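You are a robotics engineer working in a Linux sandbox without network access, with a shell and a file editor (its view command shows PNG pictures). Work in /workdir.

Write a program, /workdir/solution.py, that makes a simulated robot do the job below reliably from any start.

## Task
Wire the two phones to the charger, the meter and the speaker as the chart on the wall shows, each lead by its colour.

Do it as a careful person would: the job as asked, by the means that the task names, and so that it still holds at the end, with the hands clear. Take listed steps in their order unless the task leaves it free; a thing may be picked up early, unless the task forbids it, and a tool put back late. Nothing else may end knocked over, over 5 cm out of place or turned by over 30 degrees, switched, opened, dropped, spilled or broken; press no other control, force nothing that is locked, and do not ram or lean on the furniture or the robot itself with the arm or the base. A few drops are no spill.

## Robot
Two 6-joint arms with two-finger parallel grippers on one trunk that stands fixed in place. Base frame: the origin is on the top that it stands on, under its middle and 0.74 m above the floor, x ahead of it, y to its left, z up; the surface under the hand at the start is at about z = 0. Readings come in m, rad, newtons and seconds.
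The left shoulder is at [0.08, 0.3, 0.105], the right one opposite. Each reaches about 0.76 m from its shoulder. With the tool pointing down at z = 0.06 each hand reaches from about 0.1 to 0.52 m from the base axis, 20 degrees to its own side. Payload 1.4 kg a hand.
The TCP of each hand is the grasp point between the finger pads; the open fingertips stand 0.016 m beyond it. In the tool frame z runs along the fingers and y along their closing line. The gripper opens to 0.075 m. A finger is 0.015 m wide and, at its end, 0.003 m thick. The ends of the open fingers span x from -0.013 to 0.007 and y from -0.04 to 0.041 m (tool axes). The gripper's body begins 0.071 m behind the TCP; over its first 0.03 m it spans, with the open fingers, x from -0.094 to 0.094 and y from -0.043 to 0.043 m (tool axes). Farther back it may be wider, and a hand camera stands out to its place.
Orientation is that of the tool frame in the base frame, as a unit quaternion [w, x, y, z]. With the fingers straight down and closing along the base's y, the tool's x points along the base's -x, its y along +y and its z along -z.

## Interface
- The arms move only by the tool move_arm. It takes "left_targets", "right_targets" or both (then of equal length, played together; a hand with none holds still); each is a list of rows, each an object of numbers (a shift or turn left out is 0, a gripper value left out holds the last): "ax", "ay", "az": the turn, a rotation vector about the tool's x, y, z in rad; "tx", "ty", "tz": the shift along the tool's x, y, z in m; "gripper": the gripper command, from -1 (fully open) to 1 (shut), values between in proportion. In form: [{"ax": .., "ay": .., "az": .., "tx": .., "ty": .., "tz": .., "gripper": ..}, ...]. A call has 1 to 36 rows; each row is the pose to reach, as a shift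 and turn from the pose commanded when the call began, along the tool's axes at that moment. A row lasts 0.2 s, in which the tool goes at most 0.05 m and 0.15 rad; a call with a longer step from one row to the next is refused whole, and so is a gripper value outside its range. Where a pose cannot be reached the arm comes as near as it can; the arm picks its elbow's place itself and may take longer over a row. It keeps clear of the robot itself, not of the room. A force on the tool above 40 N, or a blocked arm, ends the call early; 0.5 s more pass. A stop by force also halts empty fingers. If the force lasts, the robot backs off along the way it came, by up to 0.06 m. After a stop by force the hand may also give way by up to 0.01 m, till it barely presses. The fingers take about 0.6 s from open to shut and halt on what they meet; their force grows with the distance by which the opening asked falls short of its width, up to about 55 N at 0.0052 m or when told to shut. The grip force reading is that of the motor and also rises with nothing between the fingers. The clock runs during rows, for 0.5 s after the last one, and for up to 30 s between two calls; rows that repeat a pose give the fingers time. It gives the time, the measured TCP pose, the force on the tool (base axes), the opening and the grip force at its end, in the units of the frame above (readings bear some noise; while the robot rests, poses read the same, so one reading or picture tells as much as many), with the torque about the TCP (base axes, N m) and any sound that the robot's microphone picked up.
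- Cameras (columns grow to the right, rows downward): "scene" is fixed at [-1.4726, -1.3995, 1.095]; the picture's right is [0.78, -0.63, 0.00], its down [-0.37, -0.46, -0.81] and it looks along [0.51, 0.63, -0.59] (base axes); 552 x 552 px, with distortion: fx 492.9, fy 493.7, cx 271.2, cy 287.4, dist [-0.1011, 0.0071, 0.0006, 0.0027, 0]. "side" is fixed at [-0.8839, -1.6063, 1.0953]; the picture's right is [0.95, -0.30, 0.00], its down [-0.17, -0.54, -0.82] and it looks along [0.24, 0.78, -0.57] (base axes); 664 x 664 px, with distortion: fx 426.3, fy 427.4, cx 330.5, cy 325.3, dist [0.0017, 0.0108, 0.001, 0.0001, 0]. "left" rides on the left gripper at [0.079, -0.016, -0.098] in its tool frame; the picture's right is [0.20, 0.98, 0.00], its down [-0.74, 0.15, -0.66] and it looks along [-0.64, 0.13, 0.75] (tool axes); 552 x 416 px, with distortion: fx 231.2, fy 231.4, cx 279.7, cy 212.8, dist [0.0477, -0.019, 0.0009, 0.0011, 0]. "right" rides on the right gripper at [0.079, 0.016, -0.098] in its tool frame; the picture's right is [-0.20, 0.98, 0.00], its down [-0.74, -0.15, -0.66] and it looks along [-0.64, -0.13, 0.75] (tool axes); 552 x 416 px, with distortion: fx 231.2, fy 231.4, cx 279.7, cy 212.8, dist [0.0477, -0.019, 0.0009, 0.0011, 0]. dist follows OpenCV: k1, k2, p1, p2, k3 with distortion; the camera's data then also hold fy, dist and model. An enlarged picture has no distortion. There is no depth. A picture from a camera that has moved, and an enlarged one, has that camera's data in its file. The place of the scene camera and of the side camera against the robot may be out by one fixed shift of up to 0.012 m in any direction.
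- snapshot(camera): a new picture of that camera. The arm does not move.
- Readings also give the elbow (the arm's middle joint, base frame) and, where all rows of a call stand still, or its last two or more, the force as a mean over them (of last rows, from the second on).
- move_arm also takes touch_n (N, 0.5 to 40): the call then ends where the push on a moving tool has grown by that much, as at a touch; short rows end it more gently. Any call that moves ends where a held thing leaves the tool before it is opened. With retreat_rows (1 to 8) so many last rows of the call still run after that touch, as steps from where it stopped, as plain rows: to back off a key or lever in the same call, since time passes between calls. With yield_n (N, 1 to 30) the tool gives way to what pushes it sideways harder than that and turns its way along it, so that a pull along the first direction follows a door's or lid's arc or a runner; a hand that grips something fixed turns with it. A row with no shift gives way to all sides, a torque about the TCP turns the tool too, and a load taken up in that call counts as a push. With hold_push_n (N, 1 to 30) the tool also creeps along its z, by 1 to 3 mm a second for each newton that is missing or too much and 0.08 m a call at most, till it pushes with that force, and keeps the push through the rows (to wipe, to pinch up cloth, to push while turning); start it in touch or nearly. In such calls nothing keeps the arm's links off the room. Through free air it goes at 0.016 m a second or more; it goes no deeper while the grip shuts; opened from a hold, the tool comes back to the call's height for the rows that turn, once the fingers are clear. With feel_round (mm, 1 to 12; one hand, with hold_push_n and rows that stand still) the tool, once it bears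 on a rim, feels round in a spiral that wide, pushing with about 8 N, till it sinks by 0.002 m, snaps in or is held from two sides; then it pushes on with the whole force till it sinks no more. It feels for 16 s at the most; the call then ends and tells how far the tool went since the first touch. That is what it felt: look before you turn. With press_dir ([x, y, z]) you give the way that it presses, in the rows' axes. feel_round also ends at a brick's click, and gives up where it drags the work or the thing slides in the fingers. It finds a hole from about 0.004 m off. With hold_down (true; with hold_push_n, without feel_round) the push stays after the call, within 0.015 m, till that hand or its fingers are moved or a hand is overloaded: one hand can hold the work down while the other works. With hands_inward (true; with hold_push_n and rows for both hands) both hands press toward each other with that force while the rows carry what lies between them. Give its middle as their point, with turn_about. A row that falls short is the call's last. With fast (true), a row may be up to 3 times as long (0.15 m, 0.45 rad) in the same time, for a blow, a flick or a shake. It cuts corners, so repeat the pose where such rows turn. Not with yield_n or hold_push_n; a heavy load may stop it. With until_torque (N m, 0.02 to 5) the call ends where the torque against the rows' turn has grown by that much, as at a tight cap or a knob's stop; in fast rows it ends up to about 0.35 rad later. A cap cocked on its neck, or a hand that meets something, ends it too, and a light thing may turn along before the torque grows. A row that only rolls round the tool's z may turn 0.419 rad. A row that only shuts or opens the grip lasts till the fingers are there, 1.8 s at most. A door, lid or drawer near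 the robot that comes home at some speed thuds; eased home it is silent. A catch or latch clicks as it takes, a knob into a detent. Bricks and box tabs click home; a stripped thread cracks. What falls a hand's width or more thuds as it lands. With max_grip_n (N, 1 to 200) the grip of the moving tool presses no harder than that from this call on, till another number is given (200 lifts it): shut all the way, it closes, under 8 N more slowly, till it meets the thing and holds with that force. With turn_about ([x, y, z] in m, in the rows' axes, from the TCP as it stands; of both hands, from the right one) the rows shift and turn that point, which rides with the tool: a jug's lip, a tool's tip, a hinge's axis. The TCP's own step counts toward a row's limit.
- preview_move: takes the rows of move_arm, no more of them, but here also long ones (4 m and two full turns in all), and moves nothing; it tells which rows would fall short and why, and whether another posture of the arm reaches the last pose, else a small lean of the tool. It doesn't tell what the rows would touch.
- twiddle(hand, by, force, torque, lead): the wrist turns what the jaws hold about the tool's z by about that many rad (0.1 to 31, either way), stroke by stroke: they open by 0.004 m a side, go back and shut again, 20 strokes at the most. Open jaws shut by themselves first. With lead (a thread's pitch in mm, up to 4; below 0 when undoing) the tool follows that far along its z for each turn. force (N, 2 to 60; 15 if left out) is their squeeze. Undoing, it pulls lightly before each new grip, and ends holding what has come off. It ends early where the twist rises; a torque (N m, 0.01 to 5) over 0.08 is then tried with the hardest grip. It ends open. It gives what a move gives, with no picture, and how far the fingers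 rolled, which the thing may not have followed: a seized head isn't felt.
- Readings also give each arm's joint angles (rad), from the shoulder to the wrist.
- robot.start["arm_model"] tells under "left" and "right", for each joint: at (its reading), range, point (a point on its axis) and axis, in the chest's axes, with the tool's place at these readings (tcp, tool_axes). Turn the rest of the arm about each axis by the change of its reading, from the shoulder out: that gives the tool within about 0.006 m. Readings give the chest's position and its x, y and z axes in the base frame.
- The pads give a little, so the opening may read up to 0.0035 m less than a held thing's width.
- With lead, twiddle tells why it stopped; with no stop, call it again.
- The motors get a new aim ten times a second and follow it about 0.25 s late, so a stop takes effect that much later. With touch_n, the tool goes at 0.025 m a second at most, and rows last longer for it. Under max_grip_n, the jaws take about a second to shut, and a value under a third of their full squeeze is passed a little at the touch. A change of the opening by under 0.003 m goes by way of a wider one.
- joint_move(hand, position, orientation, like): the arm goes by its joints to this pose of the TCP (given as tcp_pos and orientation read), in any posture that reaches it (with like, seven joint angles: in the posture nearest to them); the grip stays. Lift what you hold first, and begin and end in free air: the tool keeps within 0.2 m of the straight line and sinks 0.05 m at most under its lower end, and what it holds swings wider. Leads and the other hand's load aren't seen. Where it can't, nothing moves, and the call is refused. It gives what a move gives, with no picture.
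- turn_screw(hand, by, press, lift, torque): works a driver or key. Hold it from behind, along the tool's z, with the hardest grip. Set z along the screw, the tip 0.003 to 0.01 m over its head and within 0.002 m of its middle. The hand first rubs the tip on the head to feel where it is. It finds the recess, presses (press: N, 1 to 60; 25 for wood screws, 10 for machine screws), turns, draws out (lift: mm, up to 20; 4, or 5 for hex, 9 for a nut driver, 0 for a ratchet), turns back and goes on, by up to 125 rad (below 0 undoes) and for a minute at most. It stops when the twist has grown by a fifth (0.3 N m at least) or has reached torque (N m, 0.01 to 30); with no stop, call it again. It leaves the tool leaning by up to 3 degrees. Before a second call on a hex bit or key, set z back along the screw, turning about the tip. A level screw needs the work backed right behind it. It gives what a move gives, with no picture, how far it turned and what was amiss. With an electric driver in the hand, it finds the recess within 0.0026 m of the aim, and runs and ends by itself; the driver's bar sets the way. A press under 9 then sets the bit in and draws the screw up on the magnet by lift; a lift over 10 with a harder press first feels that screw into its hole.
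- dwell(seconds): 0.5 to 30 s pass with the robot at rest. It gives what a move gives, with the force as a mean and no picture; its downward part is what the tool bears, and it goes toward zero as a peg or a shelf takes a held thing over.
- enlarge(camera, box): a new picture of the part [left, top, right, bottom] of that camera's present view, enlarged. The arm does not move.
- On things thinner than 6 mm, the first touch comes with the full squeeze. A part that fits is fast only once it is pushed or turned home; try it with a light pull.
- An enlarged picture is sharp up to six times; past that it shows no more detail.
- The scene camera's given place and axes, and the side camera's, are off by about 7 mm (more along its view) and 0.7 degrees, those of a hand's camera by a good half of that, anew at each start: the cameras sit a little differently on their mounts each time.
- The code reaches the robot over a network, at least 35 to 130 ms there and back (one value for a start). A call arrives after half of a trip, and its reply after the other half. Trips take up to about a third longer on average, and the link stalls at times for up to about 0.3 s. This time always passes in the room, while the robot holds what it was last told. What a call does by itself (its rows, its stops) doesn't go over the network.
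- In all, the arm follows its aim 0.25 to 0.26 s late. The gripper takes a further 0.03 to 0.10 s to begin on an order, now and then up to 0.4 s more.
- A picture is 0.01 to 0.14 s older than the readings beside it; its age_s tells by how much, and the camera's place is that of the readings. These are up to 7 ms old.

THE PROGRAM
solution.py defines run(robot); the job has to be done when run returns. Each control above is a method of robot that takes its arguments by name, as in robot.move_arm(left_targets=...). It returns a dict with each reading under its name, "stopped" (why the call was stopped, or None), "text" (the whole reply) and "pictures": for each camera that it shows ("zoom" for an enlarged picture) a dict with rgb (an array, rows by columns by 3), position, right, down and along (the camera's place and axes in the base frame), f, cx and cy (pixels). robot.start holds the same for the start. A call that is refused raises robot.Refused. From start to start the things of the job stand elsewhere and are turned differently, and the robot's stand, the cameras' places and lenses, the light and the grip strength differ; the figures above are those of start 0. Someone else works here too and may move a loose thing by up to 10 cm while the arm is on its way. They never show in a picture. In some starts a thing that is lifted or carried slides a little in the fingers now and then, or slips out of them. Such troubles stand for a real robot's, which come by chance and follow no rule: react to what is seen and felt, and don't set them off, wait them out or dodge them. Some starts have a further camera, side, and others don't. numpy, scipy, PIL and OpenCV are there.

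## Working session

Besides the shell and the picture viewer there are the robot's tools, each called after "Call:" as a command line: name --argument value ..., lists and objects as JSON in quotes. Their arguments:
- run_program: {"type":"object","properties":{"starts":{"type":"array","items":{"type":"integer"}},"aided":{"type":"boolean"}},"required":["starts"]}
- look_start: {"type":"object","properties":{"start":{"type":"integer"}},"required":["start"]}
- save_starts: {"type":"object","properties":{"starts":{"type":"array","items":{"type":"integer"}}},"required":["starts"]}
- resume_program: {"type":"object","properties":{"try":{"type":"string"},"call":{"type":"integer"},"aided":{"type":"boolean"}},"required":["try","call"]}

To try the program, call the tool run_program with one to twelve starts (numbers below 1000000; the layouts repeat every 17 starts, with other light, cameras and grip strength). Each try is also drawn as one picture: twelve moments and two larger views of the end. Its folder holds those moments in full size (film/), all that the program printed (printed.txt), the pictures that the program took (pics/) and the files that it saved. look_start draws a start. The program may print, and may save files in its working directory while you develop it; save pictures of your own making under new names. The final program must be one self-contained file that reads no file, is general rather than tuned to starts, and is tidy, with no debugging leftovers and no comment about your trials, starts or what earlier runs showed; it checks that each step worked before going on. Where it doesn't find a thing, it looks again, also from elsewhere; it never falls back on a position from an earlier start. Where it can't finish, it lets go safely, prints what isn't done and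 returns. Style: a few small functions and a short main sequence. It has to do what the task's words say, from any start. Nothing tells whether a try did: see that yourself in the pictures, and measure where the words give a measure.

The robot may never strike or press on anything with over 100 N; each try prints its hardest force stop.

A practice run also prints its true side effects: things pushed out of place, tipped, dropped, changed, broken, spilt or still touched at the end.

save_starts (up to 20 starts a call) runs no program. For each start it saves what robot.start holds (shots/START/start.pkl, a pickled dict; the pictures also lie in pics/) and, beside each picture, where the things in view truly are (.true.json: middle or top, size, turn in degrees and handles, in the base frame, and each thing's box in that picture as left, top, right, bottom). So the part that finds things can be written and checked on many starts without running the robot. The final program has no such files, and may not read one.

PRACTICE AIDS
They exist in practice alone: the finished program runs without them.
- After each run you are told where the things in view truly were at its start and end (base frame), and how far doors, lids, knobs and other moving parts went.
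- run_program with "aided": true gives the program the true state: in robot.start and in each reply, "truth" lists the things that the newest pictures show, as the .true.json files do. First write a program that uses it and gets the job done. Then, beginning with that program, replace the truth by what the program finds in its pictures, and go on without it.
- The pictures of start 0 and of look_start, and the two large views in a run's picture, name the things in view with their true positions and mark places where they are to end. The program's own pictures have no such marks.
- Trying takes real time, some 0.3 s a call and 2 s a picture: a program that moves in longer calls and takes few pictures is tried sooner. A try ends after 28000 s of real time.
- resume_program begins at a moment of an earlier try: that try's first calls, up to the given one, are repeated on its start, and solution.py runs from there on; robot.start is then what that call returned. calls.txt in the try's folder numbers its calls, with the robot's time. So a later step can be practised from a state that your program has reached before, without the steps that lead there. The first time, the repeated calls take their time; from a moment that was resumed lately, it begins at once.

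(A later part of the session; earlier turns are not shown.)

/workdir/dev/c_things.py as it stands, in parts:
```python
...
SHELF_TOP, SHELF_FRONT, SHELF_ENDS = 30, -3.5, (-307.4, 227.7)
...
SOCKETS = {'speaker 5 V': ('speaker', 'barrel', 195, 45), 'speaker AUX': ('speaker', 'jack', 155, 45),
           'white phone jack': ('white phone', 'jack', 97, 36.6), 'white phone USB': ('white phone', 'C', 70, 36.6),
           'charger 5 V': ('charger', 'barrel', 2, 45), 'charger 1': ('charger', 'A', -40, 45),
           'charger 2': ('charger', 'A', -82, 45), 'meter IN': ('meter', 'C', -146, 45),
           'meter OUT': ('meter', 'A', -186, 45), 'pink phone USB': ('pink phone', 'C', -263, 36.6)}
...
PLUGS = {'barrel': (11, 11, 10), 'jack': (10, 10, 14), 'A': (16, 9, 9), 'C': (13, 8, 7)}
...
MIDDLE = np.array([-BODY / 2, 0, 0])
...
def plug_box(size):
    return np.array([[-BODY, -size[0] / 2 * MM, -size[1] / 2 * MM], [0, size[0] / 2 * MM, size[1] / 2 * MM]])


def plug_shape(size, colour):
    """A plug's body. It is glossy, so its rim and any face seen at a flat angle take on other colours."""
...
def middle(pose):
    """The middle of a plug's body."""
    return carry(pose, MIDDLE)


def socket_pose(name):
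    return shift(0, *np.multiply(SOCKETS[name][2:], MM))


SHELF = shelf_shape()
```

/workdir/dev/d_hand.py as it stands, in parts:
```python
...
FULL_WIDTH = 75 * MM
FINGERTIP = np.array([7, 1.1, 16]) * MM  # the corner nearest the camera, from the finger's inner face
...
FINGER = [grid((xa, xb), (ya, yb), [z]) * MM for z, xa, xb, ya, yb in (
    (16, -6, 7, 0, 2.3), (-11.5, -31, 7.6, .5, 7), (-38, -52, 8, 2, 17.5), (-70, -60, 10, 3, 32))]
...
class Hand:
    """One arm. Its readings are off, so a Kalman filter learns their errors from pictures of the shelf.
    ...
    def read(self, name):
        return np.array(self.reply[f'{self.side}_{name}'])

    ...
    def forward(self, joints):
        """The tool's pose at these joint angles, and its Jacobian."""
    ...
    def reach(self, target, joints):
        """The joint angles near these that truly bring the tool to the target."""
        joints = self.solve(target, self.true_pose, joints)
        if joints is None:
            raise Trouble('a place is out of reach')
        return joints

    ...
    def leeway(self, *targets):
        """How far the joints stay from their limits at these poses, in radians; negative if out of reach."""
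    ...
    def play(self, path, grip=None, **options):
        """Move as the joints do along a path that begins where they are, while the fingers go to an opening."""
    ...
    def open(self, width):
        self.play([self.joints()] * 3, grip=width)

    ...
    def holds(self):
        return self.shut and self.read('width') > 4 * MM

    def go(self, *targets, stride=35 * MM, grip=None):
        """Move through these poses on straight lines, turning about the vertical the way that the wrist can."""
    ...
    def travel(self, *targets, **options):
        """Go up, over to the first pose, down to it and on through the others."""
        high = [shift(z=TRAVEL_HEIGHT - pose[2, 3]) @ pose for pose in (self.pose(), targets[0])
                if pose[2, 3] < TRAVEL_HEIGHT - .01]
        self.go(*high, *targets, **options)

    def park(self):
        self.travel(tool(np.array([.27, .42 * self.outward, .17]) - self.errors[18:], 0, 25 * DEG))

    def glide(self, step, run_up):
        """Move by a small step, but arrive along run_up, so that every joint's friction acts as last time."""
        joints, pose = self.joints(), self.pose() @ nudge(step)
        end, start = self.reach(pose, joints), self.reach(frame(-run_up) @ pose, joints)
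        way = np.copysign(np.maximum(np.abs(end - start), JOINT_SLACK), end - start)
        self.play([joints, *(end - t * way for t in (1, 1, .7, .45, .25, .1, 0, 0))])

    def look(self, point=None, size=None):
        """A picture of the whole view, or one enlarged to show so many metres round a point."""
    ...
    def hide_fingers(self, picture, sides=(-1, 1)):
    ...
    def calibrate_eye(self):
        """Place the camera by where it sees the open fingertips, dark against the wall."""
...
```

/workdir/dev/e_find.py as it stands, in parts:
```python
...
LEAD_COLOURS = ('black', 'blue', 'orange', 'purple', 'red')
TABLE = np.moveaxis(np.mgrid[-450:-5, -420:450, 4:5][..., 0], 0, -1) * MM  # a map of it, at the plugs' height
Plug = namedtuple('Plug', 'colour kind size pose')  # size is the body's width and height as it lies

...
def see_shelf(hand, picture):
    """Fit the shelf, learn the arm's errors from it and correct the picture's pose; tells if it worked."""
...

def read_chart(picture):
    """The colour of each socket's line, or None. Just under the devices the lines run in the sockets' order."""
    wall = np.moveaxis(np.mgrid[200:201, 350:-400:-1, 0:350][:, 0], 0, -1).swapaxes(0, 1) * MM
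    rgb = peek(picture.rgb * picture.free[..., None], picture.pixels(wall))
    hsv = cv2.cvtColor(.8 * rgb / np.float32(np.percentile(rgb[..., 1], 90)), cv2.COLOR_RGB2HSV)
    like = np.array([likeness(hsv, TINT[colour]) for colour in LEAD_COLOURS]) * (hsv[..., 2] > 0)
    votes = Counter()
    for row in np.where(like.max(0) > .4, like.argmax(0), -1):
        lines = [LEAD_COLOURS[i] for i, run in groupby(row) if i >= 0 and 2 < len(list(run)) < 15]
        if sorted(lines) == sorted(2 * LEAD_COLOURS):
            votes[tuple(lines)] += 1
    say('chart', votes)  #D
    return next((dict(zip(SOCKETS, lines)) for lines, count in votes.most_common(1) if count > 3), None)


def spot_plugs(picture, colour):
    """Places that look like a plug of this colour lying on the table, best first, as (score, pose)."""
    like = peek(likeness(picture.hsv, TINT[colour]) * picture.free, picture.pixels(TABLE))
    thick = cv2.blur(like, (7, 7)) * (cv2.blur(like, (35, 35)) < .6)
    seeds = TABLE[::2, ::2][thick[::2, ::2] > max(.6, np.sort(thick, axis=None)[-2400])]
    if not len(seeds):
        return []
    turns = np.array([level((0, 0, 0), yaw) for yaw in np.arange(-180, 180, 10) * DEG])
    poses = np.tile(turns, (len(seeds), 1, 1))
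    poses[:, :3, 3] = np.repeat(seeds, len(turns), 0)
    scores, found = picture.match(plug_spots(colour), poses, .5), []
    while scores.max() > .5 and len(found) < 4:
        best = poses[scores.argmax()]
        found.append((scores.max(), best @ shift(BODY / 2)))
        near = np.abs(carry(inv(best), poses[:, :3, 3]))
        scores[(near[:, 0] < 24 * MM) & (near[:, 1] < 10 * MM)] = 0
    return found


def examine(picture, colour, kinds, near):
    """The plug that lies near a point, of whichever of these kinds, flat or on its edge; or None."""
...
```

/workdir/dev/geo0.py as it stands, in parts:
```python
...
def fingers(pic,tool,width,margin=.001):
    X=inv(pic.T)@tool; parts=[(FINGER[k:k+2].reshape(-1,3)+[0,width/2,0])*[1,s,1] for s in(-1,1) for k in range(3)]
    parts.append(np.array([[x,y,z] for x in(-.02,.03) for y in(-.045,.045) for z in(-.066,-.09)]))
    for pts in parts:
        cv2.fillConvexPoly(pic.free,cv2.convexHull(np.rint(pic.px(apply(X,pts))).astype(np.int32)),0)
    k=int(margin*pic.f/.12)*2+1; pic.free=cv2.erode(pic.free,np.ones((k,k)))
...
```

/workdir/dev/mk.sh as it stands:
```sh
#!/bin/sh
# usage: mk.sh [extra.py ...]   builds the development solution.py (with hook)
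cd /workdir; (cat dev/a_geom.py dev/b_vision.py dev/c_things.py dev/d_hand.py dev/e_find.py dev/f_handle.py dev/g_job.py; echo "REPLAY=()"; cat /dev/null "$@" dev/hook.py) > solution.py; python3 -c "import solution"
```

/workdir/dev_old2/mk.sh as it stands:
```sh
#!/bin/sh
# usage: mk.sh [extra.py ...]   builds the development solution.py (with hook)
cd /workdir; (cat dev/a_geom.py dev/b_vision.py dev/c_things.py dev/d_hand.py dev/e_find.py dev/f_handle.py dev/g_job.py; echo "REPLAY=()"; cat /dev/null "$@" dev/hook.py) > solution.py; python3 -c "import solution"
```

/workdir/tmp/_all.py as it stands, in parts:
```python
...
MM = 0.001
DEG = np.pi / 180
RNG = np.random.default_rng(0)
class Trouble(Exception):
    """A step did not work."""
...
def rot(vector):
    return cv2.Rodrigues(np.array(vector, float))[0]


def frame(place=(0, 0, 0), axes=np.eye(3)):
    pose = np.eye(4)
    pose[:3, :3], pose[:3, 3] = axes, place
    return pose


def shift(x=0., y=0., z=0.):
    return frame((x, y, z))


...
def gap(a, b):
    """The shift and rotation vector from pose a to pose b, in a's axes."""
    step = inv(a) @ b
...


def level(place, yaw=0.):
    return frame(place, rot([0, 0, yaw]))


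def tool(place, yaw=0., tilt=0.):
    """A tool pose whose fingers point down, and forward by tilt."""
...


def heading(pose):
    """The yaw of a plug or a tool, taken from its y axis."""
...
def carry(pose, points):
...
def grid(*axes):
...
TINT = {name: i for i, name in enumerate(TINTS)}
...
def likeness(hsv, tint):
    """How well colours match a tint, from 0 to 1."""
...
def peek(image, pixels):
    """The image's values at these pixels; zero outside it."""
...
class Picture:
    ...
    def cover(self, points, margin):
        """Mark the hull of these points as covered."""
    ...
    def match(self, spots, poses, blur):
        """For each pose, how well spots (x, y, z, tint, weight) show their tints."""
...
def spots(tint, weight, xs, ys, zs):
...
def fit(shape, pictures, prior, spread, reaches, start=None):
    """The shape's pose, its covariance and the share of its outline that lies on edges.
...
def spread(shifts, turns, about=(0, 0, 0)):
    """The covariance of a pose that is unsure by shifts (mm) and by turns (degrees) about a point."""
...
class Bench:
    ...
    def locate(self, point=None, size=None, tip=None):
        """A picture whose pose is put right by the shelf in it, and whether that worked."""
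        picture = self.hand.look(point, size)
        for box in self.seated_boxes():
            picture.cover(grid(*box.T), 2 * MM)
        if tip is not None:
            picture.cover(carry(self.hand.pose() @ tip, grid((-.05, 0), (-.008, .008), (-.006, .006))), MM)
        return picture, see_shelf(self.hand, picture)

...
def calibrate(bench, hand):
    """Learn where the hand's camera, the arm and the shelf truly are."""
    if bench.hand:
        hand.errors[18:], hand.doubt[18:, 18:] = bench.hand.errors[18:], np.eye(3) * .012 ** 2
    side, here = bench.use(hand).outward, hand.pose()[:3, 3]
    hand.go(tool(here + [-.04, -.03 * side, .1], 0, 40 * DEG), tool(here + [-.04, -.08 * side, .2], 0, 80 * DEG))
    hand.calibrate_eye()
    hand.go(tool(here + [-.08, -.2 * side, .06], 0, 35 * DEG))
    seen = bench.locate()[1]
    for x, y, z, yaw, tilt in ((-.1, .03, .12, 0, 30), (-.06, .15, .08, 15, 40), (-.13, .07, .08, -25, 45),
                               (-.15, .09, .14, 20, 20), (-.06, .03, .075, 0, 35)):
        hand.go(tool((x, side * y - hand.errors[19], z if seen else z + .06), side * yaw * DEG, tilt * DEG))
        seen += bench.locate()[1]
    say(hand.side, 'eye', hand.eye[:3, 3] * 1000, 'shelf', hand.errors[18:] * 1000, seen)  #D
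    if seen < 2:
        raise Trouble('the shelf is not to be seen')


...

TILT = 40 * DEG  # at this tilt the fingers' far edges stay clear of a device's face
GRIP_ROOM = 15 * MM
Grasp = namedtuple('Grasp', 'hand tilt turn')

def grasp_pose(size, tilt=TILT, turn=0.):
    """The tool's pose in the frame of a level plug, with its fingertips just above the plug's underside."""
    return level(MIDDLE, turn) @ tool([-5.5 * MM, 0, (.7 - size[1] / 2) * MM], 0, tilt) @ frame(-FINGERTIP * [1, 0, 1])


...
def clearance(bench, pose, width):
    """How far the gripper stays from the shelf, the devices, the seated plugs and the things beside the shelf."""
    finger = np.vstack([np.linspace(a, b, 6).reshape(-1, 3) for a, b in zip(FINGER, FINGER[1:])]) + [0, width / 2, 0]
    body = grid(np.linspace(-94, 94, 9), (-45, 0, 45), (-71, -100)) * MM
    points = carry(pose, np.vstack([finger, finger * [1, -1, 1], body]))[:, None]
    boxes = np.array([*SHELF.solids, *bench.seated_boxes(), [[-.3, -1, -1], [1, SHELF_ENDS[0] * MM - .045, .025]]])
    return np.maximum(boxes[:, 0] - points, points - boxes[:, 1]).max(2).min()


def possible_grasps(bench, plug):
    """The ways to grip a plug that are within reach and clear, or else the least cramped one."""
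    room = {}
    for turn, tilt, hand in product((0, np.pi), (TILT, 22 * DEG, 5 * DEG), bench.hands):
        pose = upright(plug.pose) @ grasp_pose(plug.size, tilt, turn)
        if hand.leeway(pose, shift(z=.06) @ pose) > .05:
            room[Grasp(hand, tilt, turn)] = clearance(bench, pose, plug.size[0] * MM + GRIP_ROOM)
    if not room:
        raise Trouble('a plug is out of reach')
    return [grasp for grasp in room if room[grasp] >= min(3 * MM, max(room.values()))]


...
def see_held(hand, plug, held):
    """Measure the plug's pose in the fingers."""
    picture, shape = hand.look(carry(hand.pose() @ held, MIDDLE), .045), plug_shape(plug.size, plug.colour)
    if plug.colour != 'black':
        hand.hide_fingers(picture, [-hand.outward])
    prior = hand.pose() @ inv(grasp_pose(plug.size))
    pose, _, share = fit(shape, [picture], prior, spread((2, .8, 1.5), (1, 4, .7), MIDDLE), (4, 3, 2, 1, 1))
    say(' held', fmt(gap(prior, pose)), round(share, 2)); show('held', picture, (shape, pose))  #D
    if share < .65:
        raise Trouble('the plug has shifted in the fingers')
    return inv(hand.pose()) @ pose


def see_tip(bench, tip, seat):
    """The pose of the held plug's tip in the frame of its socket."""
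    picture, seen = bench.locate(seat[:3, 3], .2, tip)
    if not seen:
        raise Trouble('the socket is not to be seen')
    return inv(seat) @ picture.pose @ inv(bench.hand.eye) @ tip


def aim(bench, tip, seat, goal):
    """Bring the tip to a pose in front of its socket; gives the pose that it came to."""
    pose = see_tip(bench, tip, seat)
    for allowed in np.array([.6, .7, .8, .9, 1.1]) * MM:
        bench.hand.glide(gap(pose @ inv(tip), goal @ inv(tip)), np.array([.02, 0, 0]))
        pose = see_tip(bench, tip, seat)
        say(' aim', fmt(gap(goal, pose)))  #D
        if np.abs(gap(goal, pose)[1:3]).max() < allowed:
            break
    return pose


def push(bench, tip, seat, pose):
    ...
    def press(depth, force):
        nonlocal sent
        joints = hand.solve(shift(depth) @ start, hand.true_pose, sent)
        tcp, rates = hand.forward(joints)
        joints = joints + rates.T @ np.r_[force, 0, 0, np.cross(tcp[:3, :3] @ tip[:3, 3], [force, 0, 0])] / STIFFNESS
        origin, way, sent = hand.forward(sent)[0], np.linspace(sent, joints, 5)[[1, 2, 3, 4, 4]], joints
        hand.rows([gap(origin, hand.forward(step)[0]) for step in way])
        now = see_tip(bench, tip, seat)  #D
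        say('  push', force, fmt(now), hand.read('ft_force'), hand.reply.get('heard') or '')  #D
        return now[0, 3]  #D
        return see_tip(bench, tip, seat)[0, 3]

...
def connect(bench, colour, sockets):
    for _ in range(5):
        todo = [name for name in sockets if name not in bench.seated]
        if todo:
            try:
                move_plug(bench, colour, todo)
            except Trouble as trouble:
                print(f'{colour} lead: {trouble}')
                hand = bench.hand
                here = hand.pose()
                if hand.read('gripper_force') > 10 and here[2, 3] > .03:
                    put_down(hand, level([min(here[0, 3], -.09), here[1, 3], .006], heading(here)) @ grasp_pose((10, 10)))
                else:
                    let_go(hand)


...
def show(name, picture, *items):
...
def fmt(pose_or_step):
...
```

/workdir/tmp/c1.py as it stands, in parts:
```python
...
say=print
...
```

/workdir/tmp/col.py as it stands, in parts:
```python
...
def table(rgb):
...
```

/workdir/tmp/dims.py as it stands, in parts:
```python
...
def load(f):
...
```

View /workdir/tmp/m0.png

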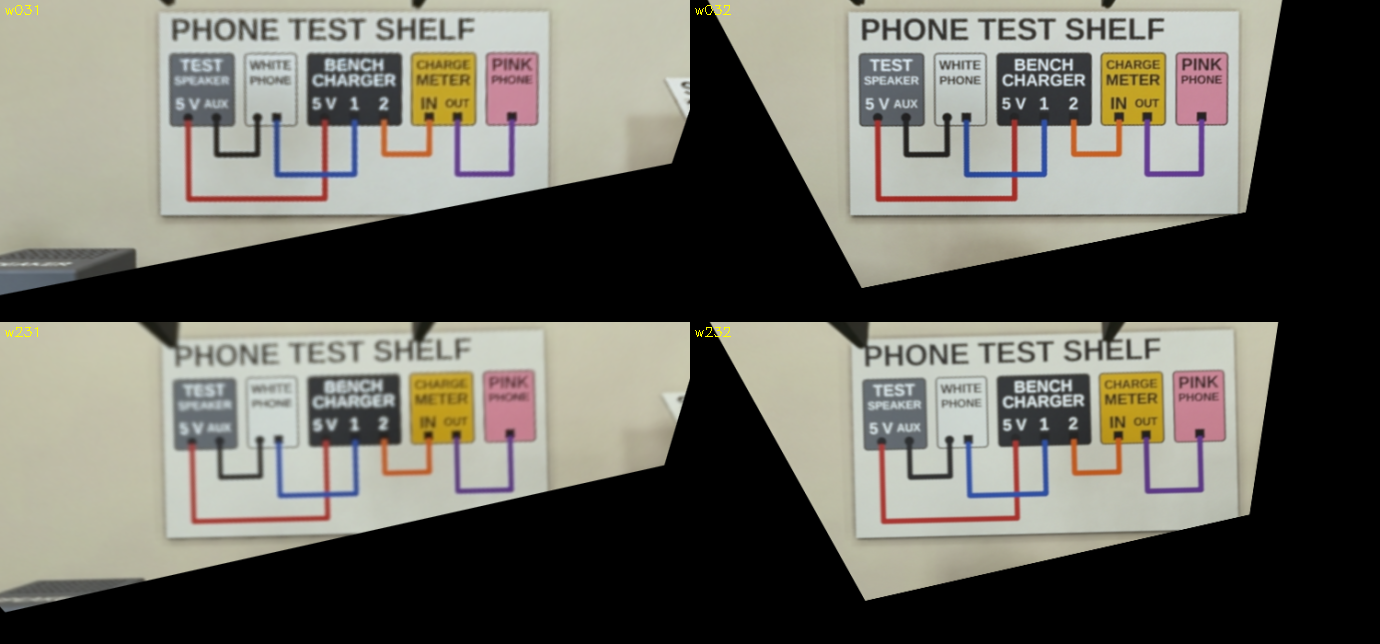

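```bash
cd /workdir && python3 - <<'E'
s=open('dev/e_find.py').read()
a=s.index("def read_chart"); b=s.index("def spot_plugs")
s=s[:a]+'''def chart_colours(picture):
    """The colours of the chart's lines from left to right, where all ten run side by side; or None."""
    rgb = peek(picture.rgb * picture.free[..., None], picture.pixels(WALL))
    hsv = cv2.cvtColor(rgb, cv2.COLOR_RGB2HSV)
    ink = (rgb.min(2) > 0) & (rgb.min(2) < .55 * np.percentile(rgb.min(2), 90))
    like = np.dstack([ink * .1] + [likeness(hsv * [1, 1, 0], TINT[colour]) for colour in LEAD_COLOURS[1:]])
    votes = Counter()
    for marks, row in zip(ink, like):
        runs = np.split(row, np.flatnonzero(np.diff(marks, prepend=False)))[1::2]
        lines = tuple(LEAD_COLOURS[run.mean(0).argmax()] for run in runs if 1 < len(run) < 15)
        votes[lines] += sorted(lines) == sorted(2 * LEAD_COLOURS)
    lines, count = votes.most_common(1)[0]
    say('chart', lines, count)  #D
    return lines if count > 5 else None


'''+s[b:]
s=s.replace('''TABLE = np.moveaxis(np.mgrid[-450:-5, -420:450, 4:5][..., 0], 0, -1) * MM  # a map of it, at the plugs' height
''','''# maps with a point for each millimetre
TABLE = np.dstack(np.broadcast_arrays(np.c_[-450:-5], np.r_[-420:450], 4)) * MM
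WALL = np.dstack(np.broadcast_arrays(200, np.r_[300:-350:-1], np.c_[80:350])) * MM
''')
open('dev/e_find.py','w').write(s)
E
sed -i 's/read_chart/chart_colours/; /wall = /d; /imwrite/d' tmp/c1.py; python3 tmp/c1.py
cat > dev/f_handle.py <<'E'


# ---------------------------------------------------------------- the bench

SEARCH_PLACES = grid((-.11, -.24), np.linspace(-.33, .33, 6), [0])


class Bench:
    """Both hands, of which one works while the other is parked, and what is known of the table."""

    def __init__(self, robot):
        self.hands = [Hand(robot, 'right'), Hand(robot, 'left')]
        self.hand = None
        self.seated = set()  # the sockets that have their plug
        self.places = {}  # for each socket, where its plug was last
        self.clutter = np.full(TABLE.shape[:2], .05, np.float32)  # 0 where the table was last seen bare, else up to 1

    def use(self, hand):
        if self.hand not in (None, hand):
            self.hand.park()
        self.hand = hand
        return hand

    def seated_boxes(self):
        return [carry(socket_pose(name), plug_box(PLUGS[SOCKETS[name][1]])) for name in self.seated]

    def locate(self, point=None, size=None, tip=None):
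        """A picture whose pose is put right by the shelf in it, and whether that worked."""
        picture = self.hand.look(point, size)
        for box in self.seated_boxes():
            picture.cover(grid(*box.T), 2 * MM)
        if tip is not None:
            picture.cover(carry(self.hand.pose() @ tip, grid((-.05, 0), (-.008, .008), (-.006, .006))), MM)
        return picture, see_shelf(self.hand, picture)

    def look_over(self, place):
        """A picture from above of the table round a place, or None if no hand can take it."""
        hands = sorted(self.hands, key=lambda hand: hand is not self.hand)
        for yaw, hand, tilt in product((0, 35, -35, 70, -70), hands, (12, 22, 0, -10)):
            pose = tool((0, 0, 0), yaw * DEG, tilt * DEG)
            sight = carry(pose, [-.36, 0, 1])
            pose = frame([*place[:2], 0] + .23 * sight / sight[2]) @ pose @ frame(-hand.eye[:3, 3])
            if hand.leeway(pose) > .08 and pose[0, 3] + hand.errors[18] > .17:
                self.use(hand).travel(pose)
                picture = self.locate()[0]
                pixels = picture.pixels(TABLE)
                seen = peek(picture.free, pixels) > .99
                self.clutter[seen] = 1 - peek(likeness(picture.hsv, TINT['green']), pixels)[seen]
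                show('over', picture)  #D
                return picture
        return None


def calibrate(bench, hand):
    """Learn where the hand's camera, the arm and the shelf truly are."""
    if bench.hand:
        hand.errors[18:], hand.doubt[18:, 18:] = bench.hand.errors[18:], np.eye(3) * .012 ** 2
    side, here = bench.use(hand).outward, hand.pose()[:3, 3]
    hand.go(tool(here + [-.04, -.03 * side, .1], 0, 40 * DEG), tool(here + [-.04, -.08 * side, .2], 0, 80 * DEG))
    hand.calibrate_eye()
    hand.go(tool(here + [-.08, -.2 * side, .06], 0, 35 * DEG))
    seen = bench.locate()[1]
    for x, y, z, yaw, tilt in ((-.1, .03, .12, 0, 30), (-.06, .15, .08, 15, 40), (-.13, .07, .08, -25, 45),
                               (-.15, .09, .14, 20, 20), (-.06, .03, .075, 0, 35)):
        hand.go(tool((x, side * y - hand.errors[19], z if seen else z + .06), side * yaw * DEG, tilt * DEG))
        seen += bench.locate()[1]
    say(hand.side, 'eye', hand.eye[:3, 3] * 1000, 'shelf', hand.errors[18:] * 1000, seen)  #D
    if seen < 2:
        raise Trouble('the shelf is not to be seen')


def find_plugs(bench, colour, sockets):
    """Search the table, from where they were last, for the loose plugs that go to these sockets."""
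    kinds, found = [SOCKETS[name][1] for name in sockets], []
    starts = [bench.places.get(name, socket_pose(name)[:3, 3] - [.11, 0, 0]) for name in sockets]
    for place in [*starts, *sorted(SEARCH_PLACES, key=lambda place: norm(place - starts[0]))]:
        picture = bench.look_over(place)
        for score, guess in spot_plugs(picture, colour) if picture else ():
            say(' spot', colour, round(float(score), 2), fmt(guess))  #D
            if all(norm(middle(guess) - middle(plug.pose)) > 12 * MM for plug in found):
                close = bench.hand.look(middle(guess), .1)
                close.pose = picture.pose
                found += filter(None, [examine(close, colour, kinds, middle(guess))])
            for plugs in permutations(sorted(found, key=lambda plug: -plug.pose[1, 3]), len(kinds)):
                if [plug.kind for plug in plugs] == kinds:
                    bench.places.update(zip(sockets, (middle(plug.pose) for plug in plugs)))
                    return dict(zip(sockets, plugs))
    raise Trouble(f'a {colour} plug is not to be seen')


# ---------------------------------------------------------------- gripping a plug

TILT = 40 * DEG  # at this tilt the fingers' far edges stay clear of a device's face
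GRIP_ROOM = 14 * MM
Grasp = namedtuple('Grasp', 'hand tilt turn')


def grasp_pose(size, tilt=TILT, turn=0.):
    """The tool's pose in the frame of a level plug, with its fingertips just above the plug's underside."""
    return level(MIDDLE, turn) @ tool([-5.5 * MM, 0, (.7 - size[1] / 2) * MM], 0, tilt) @ frame(-FINGERTIP * [1, 0, 1])


def upright(pose):
    return level(middle(pose), heading(pose)) @ frame(-MIDDLE)


def on_edge(plug):
    return plug.size[0] < plug.size[1]


def clearance(bench, pose, width):
    """How far the gripper stays from the shelf, the devices, the seated plugs and the things beside the shelf."""
    finger = np.vstack([np.linspace(a, b, 6).reshape(-1, 3) for a, b in zip(FINGER, FINGER[1:])]) + [0, width / 2, 0]
    body = grid(np.linspace(-94, 94, 9), (-45, 0, 45), (-71, -100)) * MM
    points = carry(pose, np.vstack([finger, finger * [1, -1, 1], body]))[:, None]
    boxes = np.array([*SHELF.solids, *bench.seated_boxes(), [[-.3, -1, -1], [1, SHELF_ENDS[0] * MM - .065, .025]]])
    return np.maximum(boxes[:, 0] - points, points - boxes[:, 1]).max(2).min()


def possible_grasps(bench, plug):
    """The ways to grip a plug that are within reach and clear, or else the least cramped one."""
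    room = {}
    for turn, tilt, hand in product((0, np.pi), (TILT, 22 * DEG, 5 * DEG)[on_edge(plug):], bench.hands):
        pose = upright(plug.pose) @ grasp_pose(plug.size, tilt, turn)
        if hand.leeway(pose, shift(z=.06) @ pose) > .05:
            room[Grasp(hand, tilt, turn)] = clearance(bench, pose, plug.size[0] * MM + GRIP_ROOM)
    if not room:
        raise Trouble(f'a {plug.colour} plug is out of reach')
    return [grasp for grasp in room if room[grasp] >= min(3 * MM, max(room.values()))]


def pick(bench, plug, grasp):
    """Look at the plug from close above and grip it; tells whether the grip is a full one.

    The fingers close gently, and if they meet a cable beside the plug they try again above it or farther on.
    """
    hand, shape = bench.use(grasp.hand), plug_shape(plug.size, plug.colour)
    opening = plug.size[0] * MM + GRIP_ROOM
    above = [shift(z=.06) @ upright(plug.pose) @ grasp_pose(plug.size, min(tilt * DEG, grasp.tilt), grasp.turn)
             for tilt in (15, 25, 40)]
    hand.travel(max(above, key=lambda pose: hand.leeway(pose) > .05), grip=opening)
    picture = hand.look(middle(plug.pose), .07)
    pose, _, share = fit(shape, [picture], plug.pose, spread((4, 4, 2), (3, 2, 5), MIDDLE), (8, 5, 3, 1))
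    say(' plug', fmt(pose), fmt(gap(plug.pose, pose)), round(share, 2)); show('plug', picture, (shape, pose))  #D
    if share < .55:
        raise Trouble(f'a {plug.colour} plug is no longer where it was')
    for x, z in np.array([(0, 0), (0, 4.5), (7, 0), (7, 4.5)]) * MM:
        grip = upright(pose) @ shift(x, 0, z) @ grasp_pose(plug.size, grasp.tilt, grasp.turn)
        hand.go(shift(z=.02) @ grip)
        hand.go(grip, stride=7 * MM)
        say(' miss', fmt(gap(hand.pose(), grip)))  #D
        hand.close(10)
        say(' width', hand.read('width') * 1000, plug.size, hand.read('gripper_force')); show('shut', hand.look(middle(pose), .07))  #D
        if -2.5 < hand.read('width') / MM - plug.size[0] < 1:
            hand.close(20 if z else 200)
            say(' firm', hand.read('width') * 1000, hand.read('gripper_force'))  #D
            return not x + z
        hand.open(opening)
    raise Trouble(f'the fingers do not close on a {plug.colour} plug alone')


def let_go(hand):
    hand.open(min(hand.read('width') + 9 * MM, FULL_WIDTH))
    hand.go(shift(z=.05) @ hand.pose() @ shift(z=-.015))


def put_down(bench, plug, grasp, costs):
    """Lay the held plug on the cheapest bare spot within reach; gives that spot. One on its edge is tipped over."""
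    hand, tip_over = grasp.hand, on_edge(plug) * RNG.choice((-1, 1)) * 40 * DEG
    grip = frame(axes=rot([tip_over, 0, 0])) @ grasp_pose(plug.size, grasp.tilt, grasp.turn)
    costs = costs + 1.5 * cv2.blur(bench.clutter, (41, 55))[::10, ::10].ravel()
    yaws = np.arange(-3, 4) * 40 * DEG
    for spot, yaw in zip(*np.unravel_index(np.argsort(costs[:, None] + .15 * np.abs(yaws), None)[:900],
                                           (len(SPOTS), len(yaws)))):
        pose = level([*SPOTS[spot, :2], (plug.size[1] / 2 + 1.5) * MM], yaws[yaw]) @ frame(-MIDDLE) @ grip
        if hand.leeway(pose, shift(z=.06) @ pose) > .08:
            say('PUT', SPOTS[spot] * 1000, round(yaws[yaw] / DEG), round(float(costs[spot]), 3))  #D
            hand.travel(shift(z=.02) @ pose, stride=25 * MM)
            hand.go(pose, stride=8 * MM)
            let_go(hand)
            return SPOTS[spot]
    raise Trouble(f'there is no room for a {plug.colour} plug')


# ---------------------------------------------------------------- plugging in

STIFFNESS = np.array([80, 80, 80, 10, 10, 10])  # of the joints, in N m per radian
STAND_OFF = 3 * MM


def see_held(hand, plug):
    """Measure the plug's pose in the fingers."""
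    prior, shape = hand.pose() @ inv(grasp_pose(plug.size)), plug_shape(plug.size, plug.colour)
    picture = hand.look(middle(prior), .045)
    if plug.colour != 'black':
        hand.hide_fingers(picture, [-hand.outward])
    pose, _, share = fit(shape, [picture], prior, spread((3.5, 1.2, 2), (1, 3, .7), MIDDLE), (5, 3, 2, 1, 1))
    x, _, z, _, pitch, _ = gap(prior @ frame(MIDDLE), pose @ frame(MIDDLE))
    say(' held', fmt(gap(prior, pose)), round(share, 2)); show('held', picture, (shape, pose))  #D
    if share < .55 or abs(x) > 6 * MM or z < -4 * MM or abs(pitch) > 6 * DEG:
        raise Trouble(f'a {plug.colour} plug has shifted in the fingers')
    return inv(hand.pose()) @ pose


def see_tip(bench, tip, seat):
    """The pose of the held plug's tip in the frame of its socket."""
    picture, seen = bench.locate(seat[:3, 3], .22, tip)
    if not seen:
        raise Trouble('a socket is not to be seen')
    return inv(seat) @ picture.pose @ inv(bench.hand.eye) @ tip


def aim(bench, tip, seat, goal):
    """Bring the tip to a pose in front of its socket; gives the pose that it came to."""
    pose = see_tip(bench, tip, seat)
    for allowed in np.array([.6, .7, .8, .9, 1.1]) * MM:
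        bench.hand.glide(gap(pose @ inv(tip), goal @ inv(tip)), np.array([.02, 0, 0]))
        pose = see_tip(bench, tip, seat)
        say(' aim', fmt(gap(goal, pose)))  #D
        if np.abs(gap(goal, pose)[1:3]).max() < allowed:
            break
    return pose


def push(bench, tip, seat, pose):
    """Push the plug with growing force till it snaps home; if it does not, draw it back. Tells if it is home.

    The joints are soft, so each is turned on by as much as the force will bend it back.
    """
    hand = bench.hand
    start, sent, hand.heard = shift(-pose[0, 3]) @ hand.pose(), hand.joints(), ''

    def press(depth, force):
        nonlocal sent
        before, joints = sent, hand.reach(shift(depth) @ start, sent)
        tcp, rates = hand.forward(joints)
        sent = joints + rates.T @ np.r_[force, 0, 0, np.cross(tcp[:3, :3] @ tip[:3, 3], [force, 0, 0])] / STIFFNESS
        hand.play(np.linspace(before, sent, 5)[[0, 1, 2, 3, 4, 4]])

    def depth_now():
        picture = bench.locate(seat[:3, 3], .22, tip)[0]
        say('  push', force, fmt(inv(seat) @ picture.pose @ inv(hand.eye) @ tip), hand.read('ft_force'), hand.heard)  #D
        return (picture.pose @ inv(hand.eye) @ tip)[0, 3]

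    depth = 0
    for force in (0, 2, 4.5, 7, 10, 13, 16, 20):
        press(max(depth, 0) + 2 * MM, force)
        depth = depth_now()
        if 'snap' in hand.heard:
            press(depth, 0)
            return True
        if force > 4 and depth < 2 * MM:
            break
    for force in (0, -4, -8, -12):
        press(-10 * MM, force)
        if depth_now() < -4 * MM:
            break
    press(-20 * MM, 0)
    return False


def plug_in(bench, plug, socket):
    """Measure the held plug against the plain front of the shelf, aim it and push it home."""
    hand, seat, to_tip = bench.hand, socket_pose(socket), shift(PLUGS[plug.kind][2] * MM)
    showing = shift(-.05, seat[1, 3], .022) @ grasp_pose(plug.size)
    hand.travel(showing, stride=25 * MM)
    for y, z in ((0, 0), (0, .8), (0, -.8)):
        tip = see_held(hand, plug) @ to_tip
        hand.go(seat @ shift(-.022) @ inv(tip), stride=15 * MM)
        if push(bench, tip, seat, aim(bench, tip, seat, shift(-STAND_OFF, y * MM, z * MM))):
            bench.seated.add(socket)
            bench.places[socket] = middle(seat)
            say('SEATED', socket)  #D
            return let_go(hand)
        hand.go(showing, stride=15 * MM)
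    raise Trouble(f'a {plug.colour} plug does not go into {socket}')
E
cat > dev/g_job.py <<'E'


# ---------------------------------------------------------------- the leads

SPOTS = TABLE[::10, ::10].reshape(-1, 3)
LOOP_DEPTH, LOOP_MARGIN = -.195, .025  # how far a connected lead's loop reaches, behind and beside its sockets
SPAN = .28  # plugs of one lead that are farther apart drag each other


class Lead:
    """A lead with its two sockets, left one first, and the leads that are connected before it."""

    def __init__(self, colour, sockets):
        self.colour, self.sockets, self.earlier = colour, sockets, []
        self.ys = [socket_pose(name)[1, 3] for name in sockets]

    def loose(self, bench):
        return [name for name in self.sockets if name not in bench.seated]

    def covers(self, places, margin=0.):
        """Whether its loop will lie over these places."""
        inside = np.abs(places[..., 1] - np.mean(self.ys)) < np.ptp(self.ys) / 2 + LOOP_MARGIN + margin
        return inside & (places[..., 0] > LOOP_DEPTH - margin)

    def allows(self, bench, socket, places):
        """Whether this end can go to these places without crossing or dragging the other end."""
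        end = self.sockets.index(socket)
        apart = places - bench.places[self.sockets[1 - end]]
        return (norm(apart, axis=-1) < SPAN) & (apart[..., 1] * (1 - 2 * end) > .03)

    def costs(self, bench, socket, wish):
        """For each spot on the table, how badly it suits this end when that should lie near wish."""
        outside = (SPOTS[:, 0] > -.08) | (SPOTS[:, 0] < -.27) | (SPOTS[:, 1] < -.32)
        covered = np.any([outside] + [lead.covers(SPOTS, 8 * MM) for lead in self.earlier], 0)
        return norm(SPOTS - wish, axis=1) + .3 * ~self.allows(bench, socket, SPOTS) + .5 * covered + outside


def read_chart(bench):
    """The leads that the chart on the wall shows."""
    for x, y in ((-.12, -.03), (-.06, -.03), (-.12, .04)):
        bench.hand.travel(tool((x, y, .23), 0, 80 * DEG))
        picture = bench.hand.look(np.array([.2, -.035, .2]), .52)
        show('chart', picture)  #D
        colours = chart_colours(picture)
        if colours:
            return [Lead(colour, [name for name, line in zip(SOCKETS, colours) if line == colour])
                    for colour in LEAD_COLOURS]
    raise Trouble('the chart cannot be read')


def put_in_order(bench, leads):
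    """Leads that go to the right come first, and of two that go the same way, the one that ends farther on."""
    pictures = [picture for y in (.19, -.02, -.23) if (picture := bench.look_over([-.13, y]))]
    ranks = {}
    for lead in leads:
        seen = [middle(pose) for picture in pictures for score, pose in spot_plugs(picture, lead.colour) if score > .7]
        say('survey', lead.colour, np.round(np.array(seen) * 1000).tolist())  #D
        if seen:
            bench.places.update(dict.fromkeys(lead.sockets, np.median(seen, 0)))
        else:
            find_plugs(bench, lead.colour, lead.sockets)
        goal = np.mean(lead.ys)
        ranks[lead] = (1, -goal) if goal > np.mean([bench.places[name][1] for name in lead.sockets]) else (0, goal)
    leads.sort(key=ranks.get)
    for i, lead in enumerate(leads):
        lead.earlier = leads[:i]
    say('ORDER', [lead.colour for lead in leads])  #D


def move_plug(bench, lead, socket, plug, wish, connect):
    """Pick up a plug. Plug it in if that is asked and the grip allows it, else lay it down near wish."""
    grasps, grip = possible_grasps(bench, plug), grasp_pose(plug.size)
    direct = {grasp: min(.25, grasp.hand.leeway(upright(plug.pose) @ grip, socket_pose(socket) @ grip))
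              for grasp in grasps if connect and grasp.tilt == TILT and not grasp.turn}
    connect, costs = max(direct.values(), default=0) > .08, lead.costs(bench, socket, wish)
    if connect:
        grasp = max(direct, key=lambda grasp: (direct[grasp], grasp.hand is bench.hand))
    else:
        goal = SPOTS[costs.argmin()]
        grasp = min(grasps, key=lambda grasp: (grasp.turn, -grasp.hand.outward * (goal[1] + grasp.hand.errors[19])))
        bench.look_over(goal)
    say('MOVE', lead.colour, socket, plug.size, fmt(plug.pose), connect, grasp.hand.side, round(grasp.tilt / DEG), round(grasp.turn), grasp.hand.read('clock') if 0 else '')  #D
    try:
        if pick(bench, plug, grasp) and connect:
            plug_in(bench, plug, socket)
    finally:
        if grasp.hand.holds():
            bench.places[socket] = put_down(bench, plug, grasp, costs)


def clear_loop(bench, lead, later):
    """Move a plug of a later lead from where this lead's loop will lie; tells if there was one."""
    for other in later:
        if any(lead.covers(bench.places[name], .04 if name in bench.rough else 0) for name in other.loose(bench)):
            plugs = find_plugs(bench, other.colour, other.loose(bench))
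            for name in sorted(plugs, key=lambda name: -abs(bench.places[name][1] - np.mean(lead.ys))):
                if lead.covers(bench.places[name]):
                    move_plug(bench, other, name, plugs[name], bench.places[name], False)
                    return True
    return False


def advance(bench, lead):
    """Plug in one end of a lead or, where that would cross or drag the other end, bring one nearer."""
    plugs = find_plugs(bench, lead.colour, lead.loose(bench))
    wishes = {name: socket_pose(name)[:3, 3] * [0, 1, 0] - [.1, 0, 0] for name in plugs}
    ready = [name for name in plugs if lead.allows(bench, name, middle(socket_pose(name)))]
    name = max(ready or plugs, key=lambda name: (
        norm(bench.places[name] - wishes[name]) - lead.costs(bench, name, wishes[name]).min()))
    move_plug(bench, lead, name, plugs[name], wishes[name], name in ready)


def connect(bench, lead, later):
    """Make room for a lead and plug in both of its ends, trying again after a mishap."""
    clear = False
    for _ in range(MOST_MOVES):
        if not lead.loose(bench):
            return
        try:
            clear = clear or not clear_loop(bench, lead, later)
            if clear:
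                advance(bench, lead)
        except (Trouble, bench.hand.robot.Refused) as trouble:
            print(f'Trying again: {trouble}')
            let_go(bench.hand)


def inspect(bench, leads):
    """Look whether each plug is still in its socket."""
    colours = {name: lead.colour for lead in leads for name in lead.sockets}
    for y in (.135, -.04, -.205):
        picture = bench.look_over([-.06, y])
        for name in [name for name in bench.seated if picture and abs(socket_pose(name)[1, 3] - y) < .07]:
            body = spots(colours[name], 1, (-20, -15, -10), (-2, 2), [3]) * [MM, MM, MM, 1, 1]
            score = bench.hand.hide_fingers(picture).match(body, socket_pose(name)[None], .5)[0]
            say('inspect', name, round(float(score), 2))  #D
            if score < -.5:
                bench.seated.remove(name)


def run(robot):
    bench = Bench(robot)
    try:
        for hand in bench.hands:
            calibrate(bench, hand)
        leads = read_chart(bench)
        put_in_order(bench, leads)
        for _ in range(ROUNDS):
            for i, lead in enumerate(leads):
                connect(bench, lead, leads[i + 1:])
            inspect(bench, leads)
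            if len(bench.seated) == len(SOCKETS):
                break
        bench.hand.park()
    except (Trouble, robot.Refused) as trouble:
        print(f'Giving up: {trouble}')
    empty = [name for name in SOCKETS if name not in bench.seated]
    print(f'Not plugged in: {", ".join(empty)}' if empty else 'All five leads are plugged in.')
E
python3 - <<'E'
s=open('/workdir/dev/g_job.py').read()
s=s.replace("SPAN = .28  # plugs of one lead that are farther apart drag each other\n","SPAN = .28  # plugs of one lead that are farther apart drag each other\nMOST_MOVES, ROUNDS = 10, 1\n")
s=s.replace(".04 if name in bench.rough else 0",".04").replace(", grasp.hand.read('clock') if 0 else ''",", grasp.hand.reply['clock']")
open('/workdir/dev/g_job.py','w').write(s)
E
sh dev/mk.sh; python3 - <<'E'
import pickle
s,l=pickle.load(open('/workdir/runs/013_start2/log.pkl','rb')); print(l[0][2].keys(), l[1][2].keys())
E
```

```text
chart ('red', 'black', 'black', 'blue', 'red', 'blue', 'orange', 'orange', 'purple', 'purple') 28
('red', 'black', 'black', 'blue', 'red', 'blue', 'orange', 'orange', 'purple', 'purple') 0.1602165699005127
chart ('red', 'black', 'black', 'blue', 'red', 'blue', 'orange', 'orange', 'purple', 'purple') 28
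('red', 'black', 'black', 'blue', 'red', 'blue', 'orange', 'orange', 'purple', 'purple') 0.1623520851135254
chart ('red', 'black', 'black', 'blue', 'red', 'blue', 'orange', 'orange', 'purple', 'purple') 22
('red', 'black', 'black', 'blue', 'red', 'blue', 'orange', 'orange', 'purple', 'purple') 0.12407445907592773
chart ('red', 'black', 'black', 'blue', 'red', 'blue', 'orange', 'orange', 'purple', 'purple') 22
('red', 'black', 'black', 'blue', 'red', 'blue', 'orange', 'orange', 'purple', 'purple') 0.14132165908813477
dict_keys(['stopped', 'text', 'clock', 'left_tcp_pos', 'left_orientation', 'left_ft_force', 'left_ft_torque', 'left_width', 'left_gripper_force', 'left_joint angles', 'left_elbow', 'right_tcp_pos', 'right_orientation', 'right_ft_force', 'right_ft_torque', 'right_width', 'right_gripper_force', 'right_joint angles', 'right_elbow', "right joints allow a turn about the tool's z of", 'chest position', 'chest axes', 'pictures']) dict_keys(['stopped', 'text', '2.69 times; it has an f, cx and cy of its own', 'pictures'])
```

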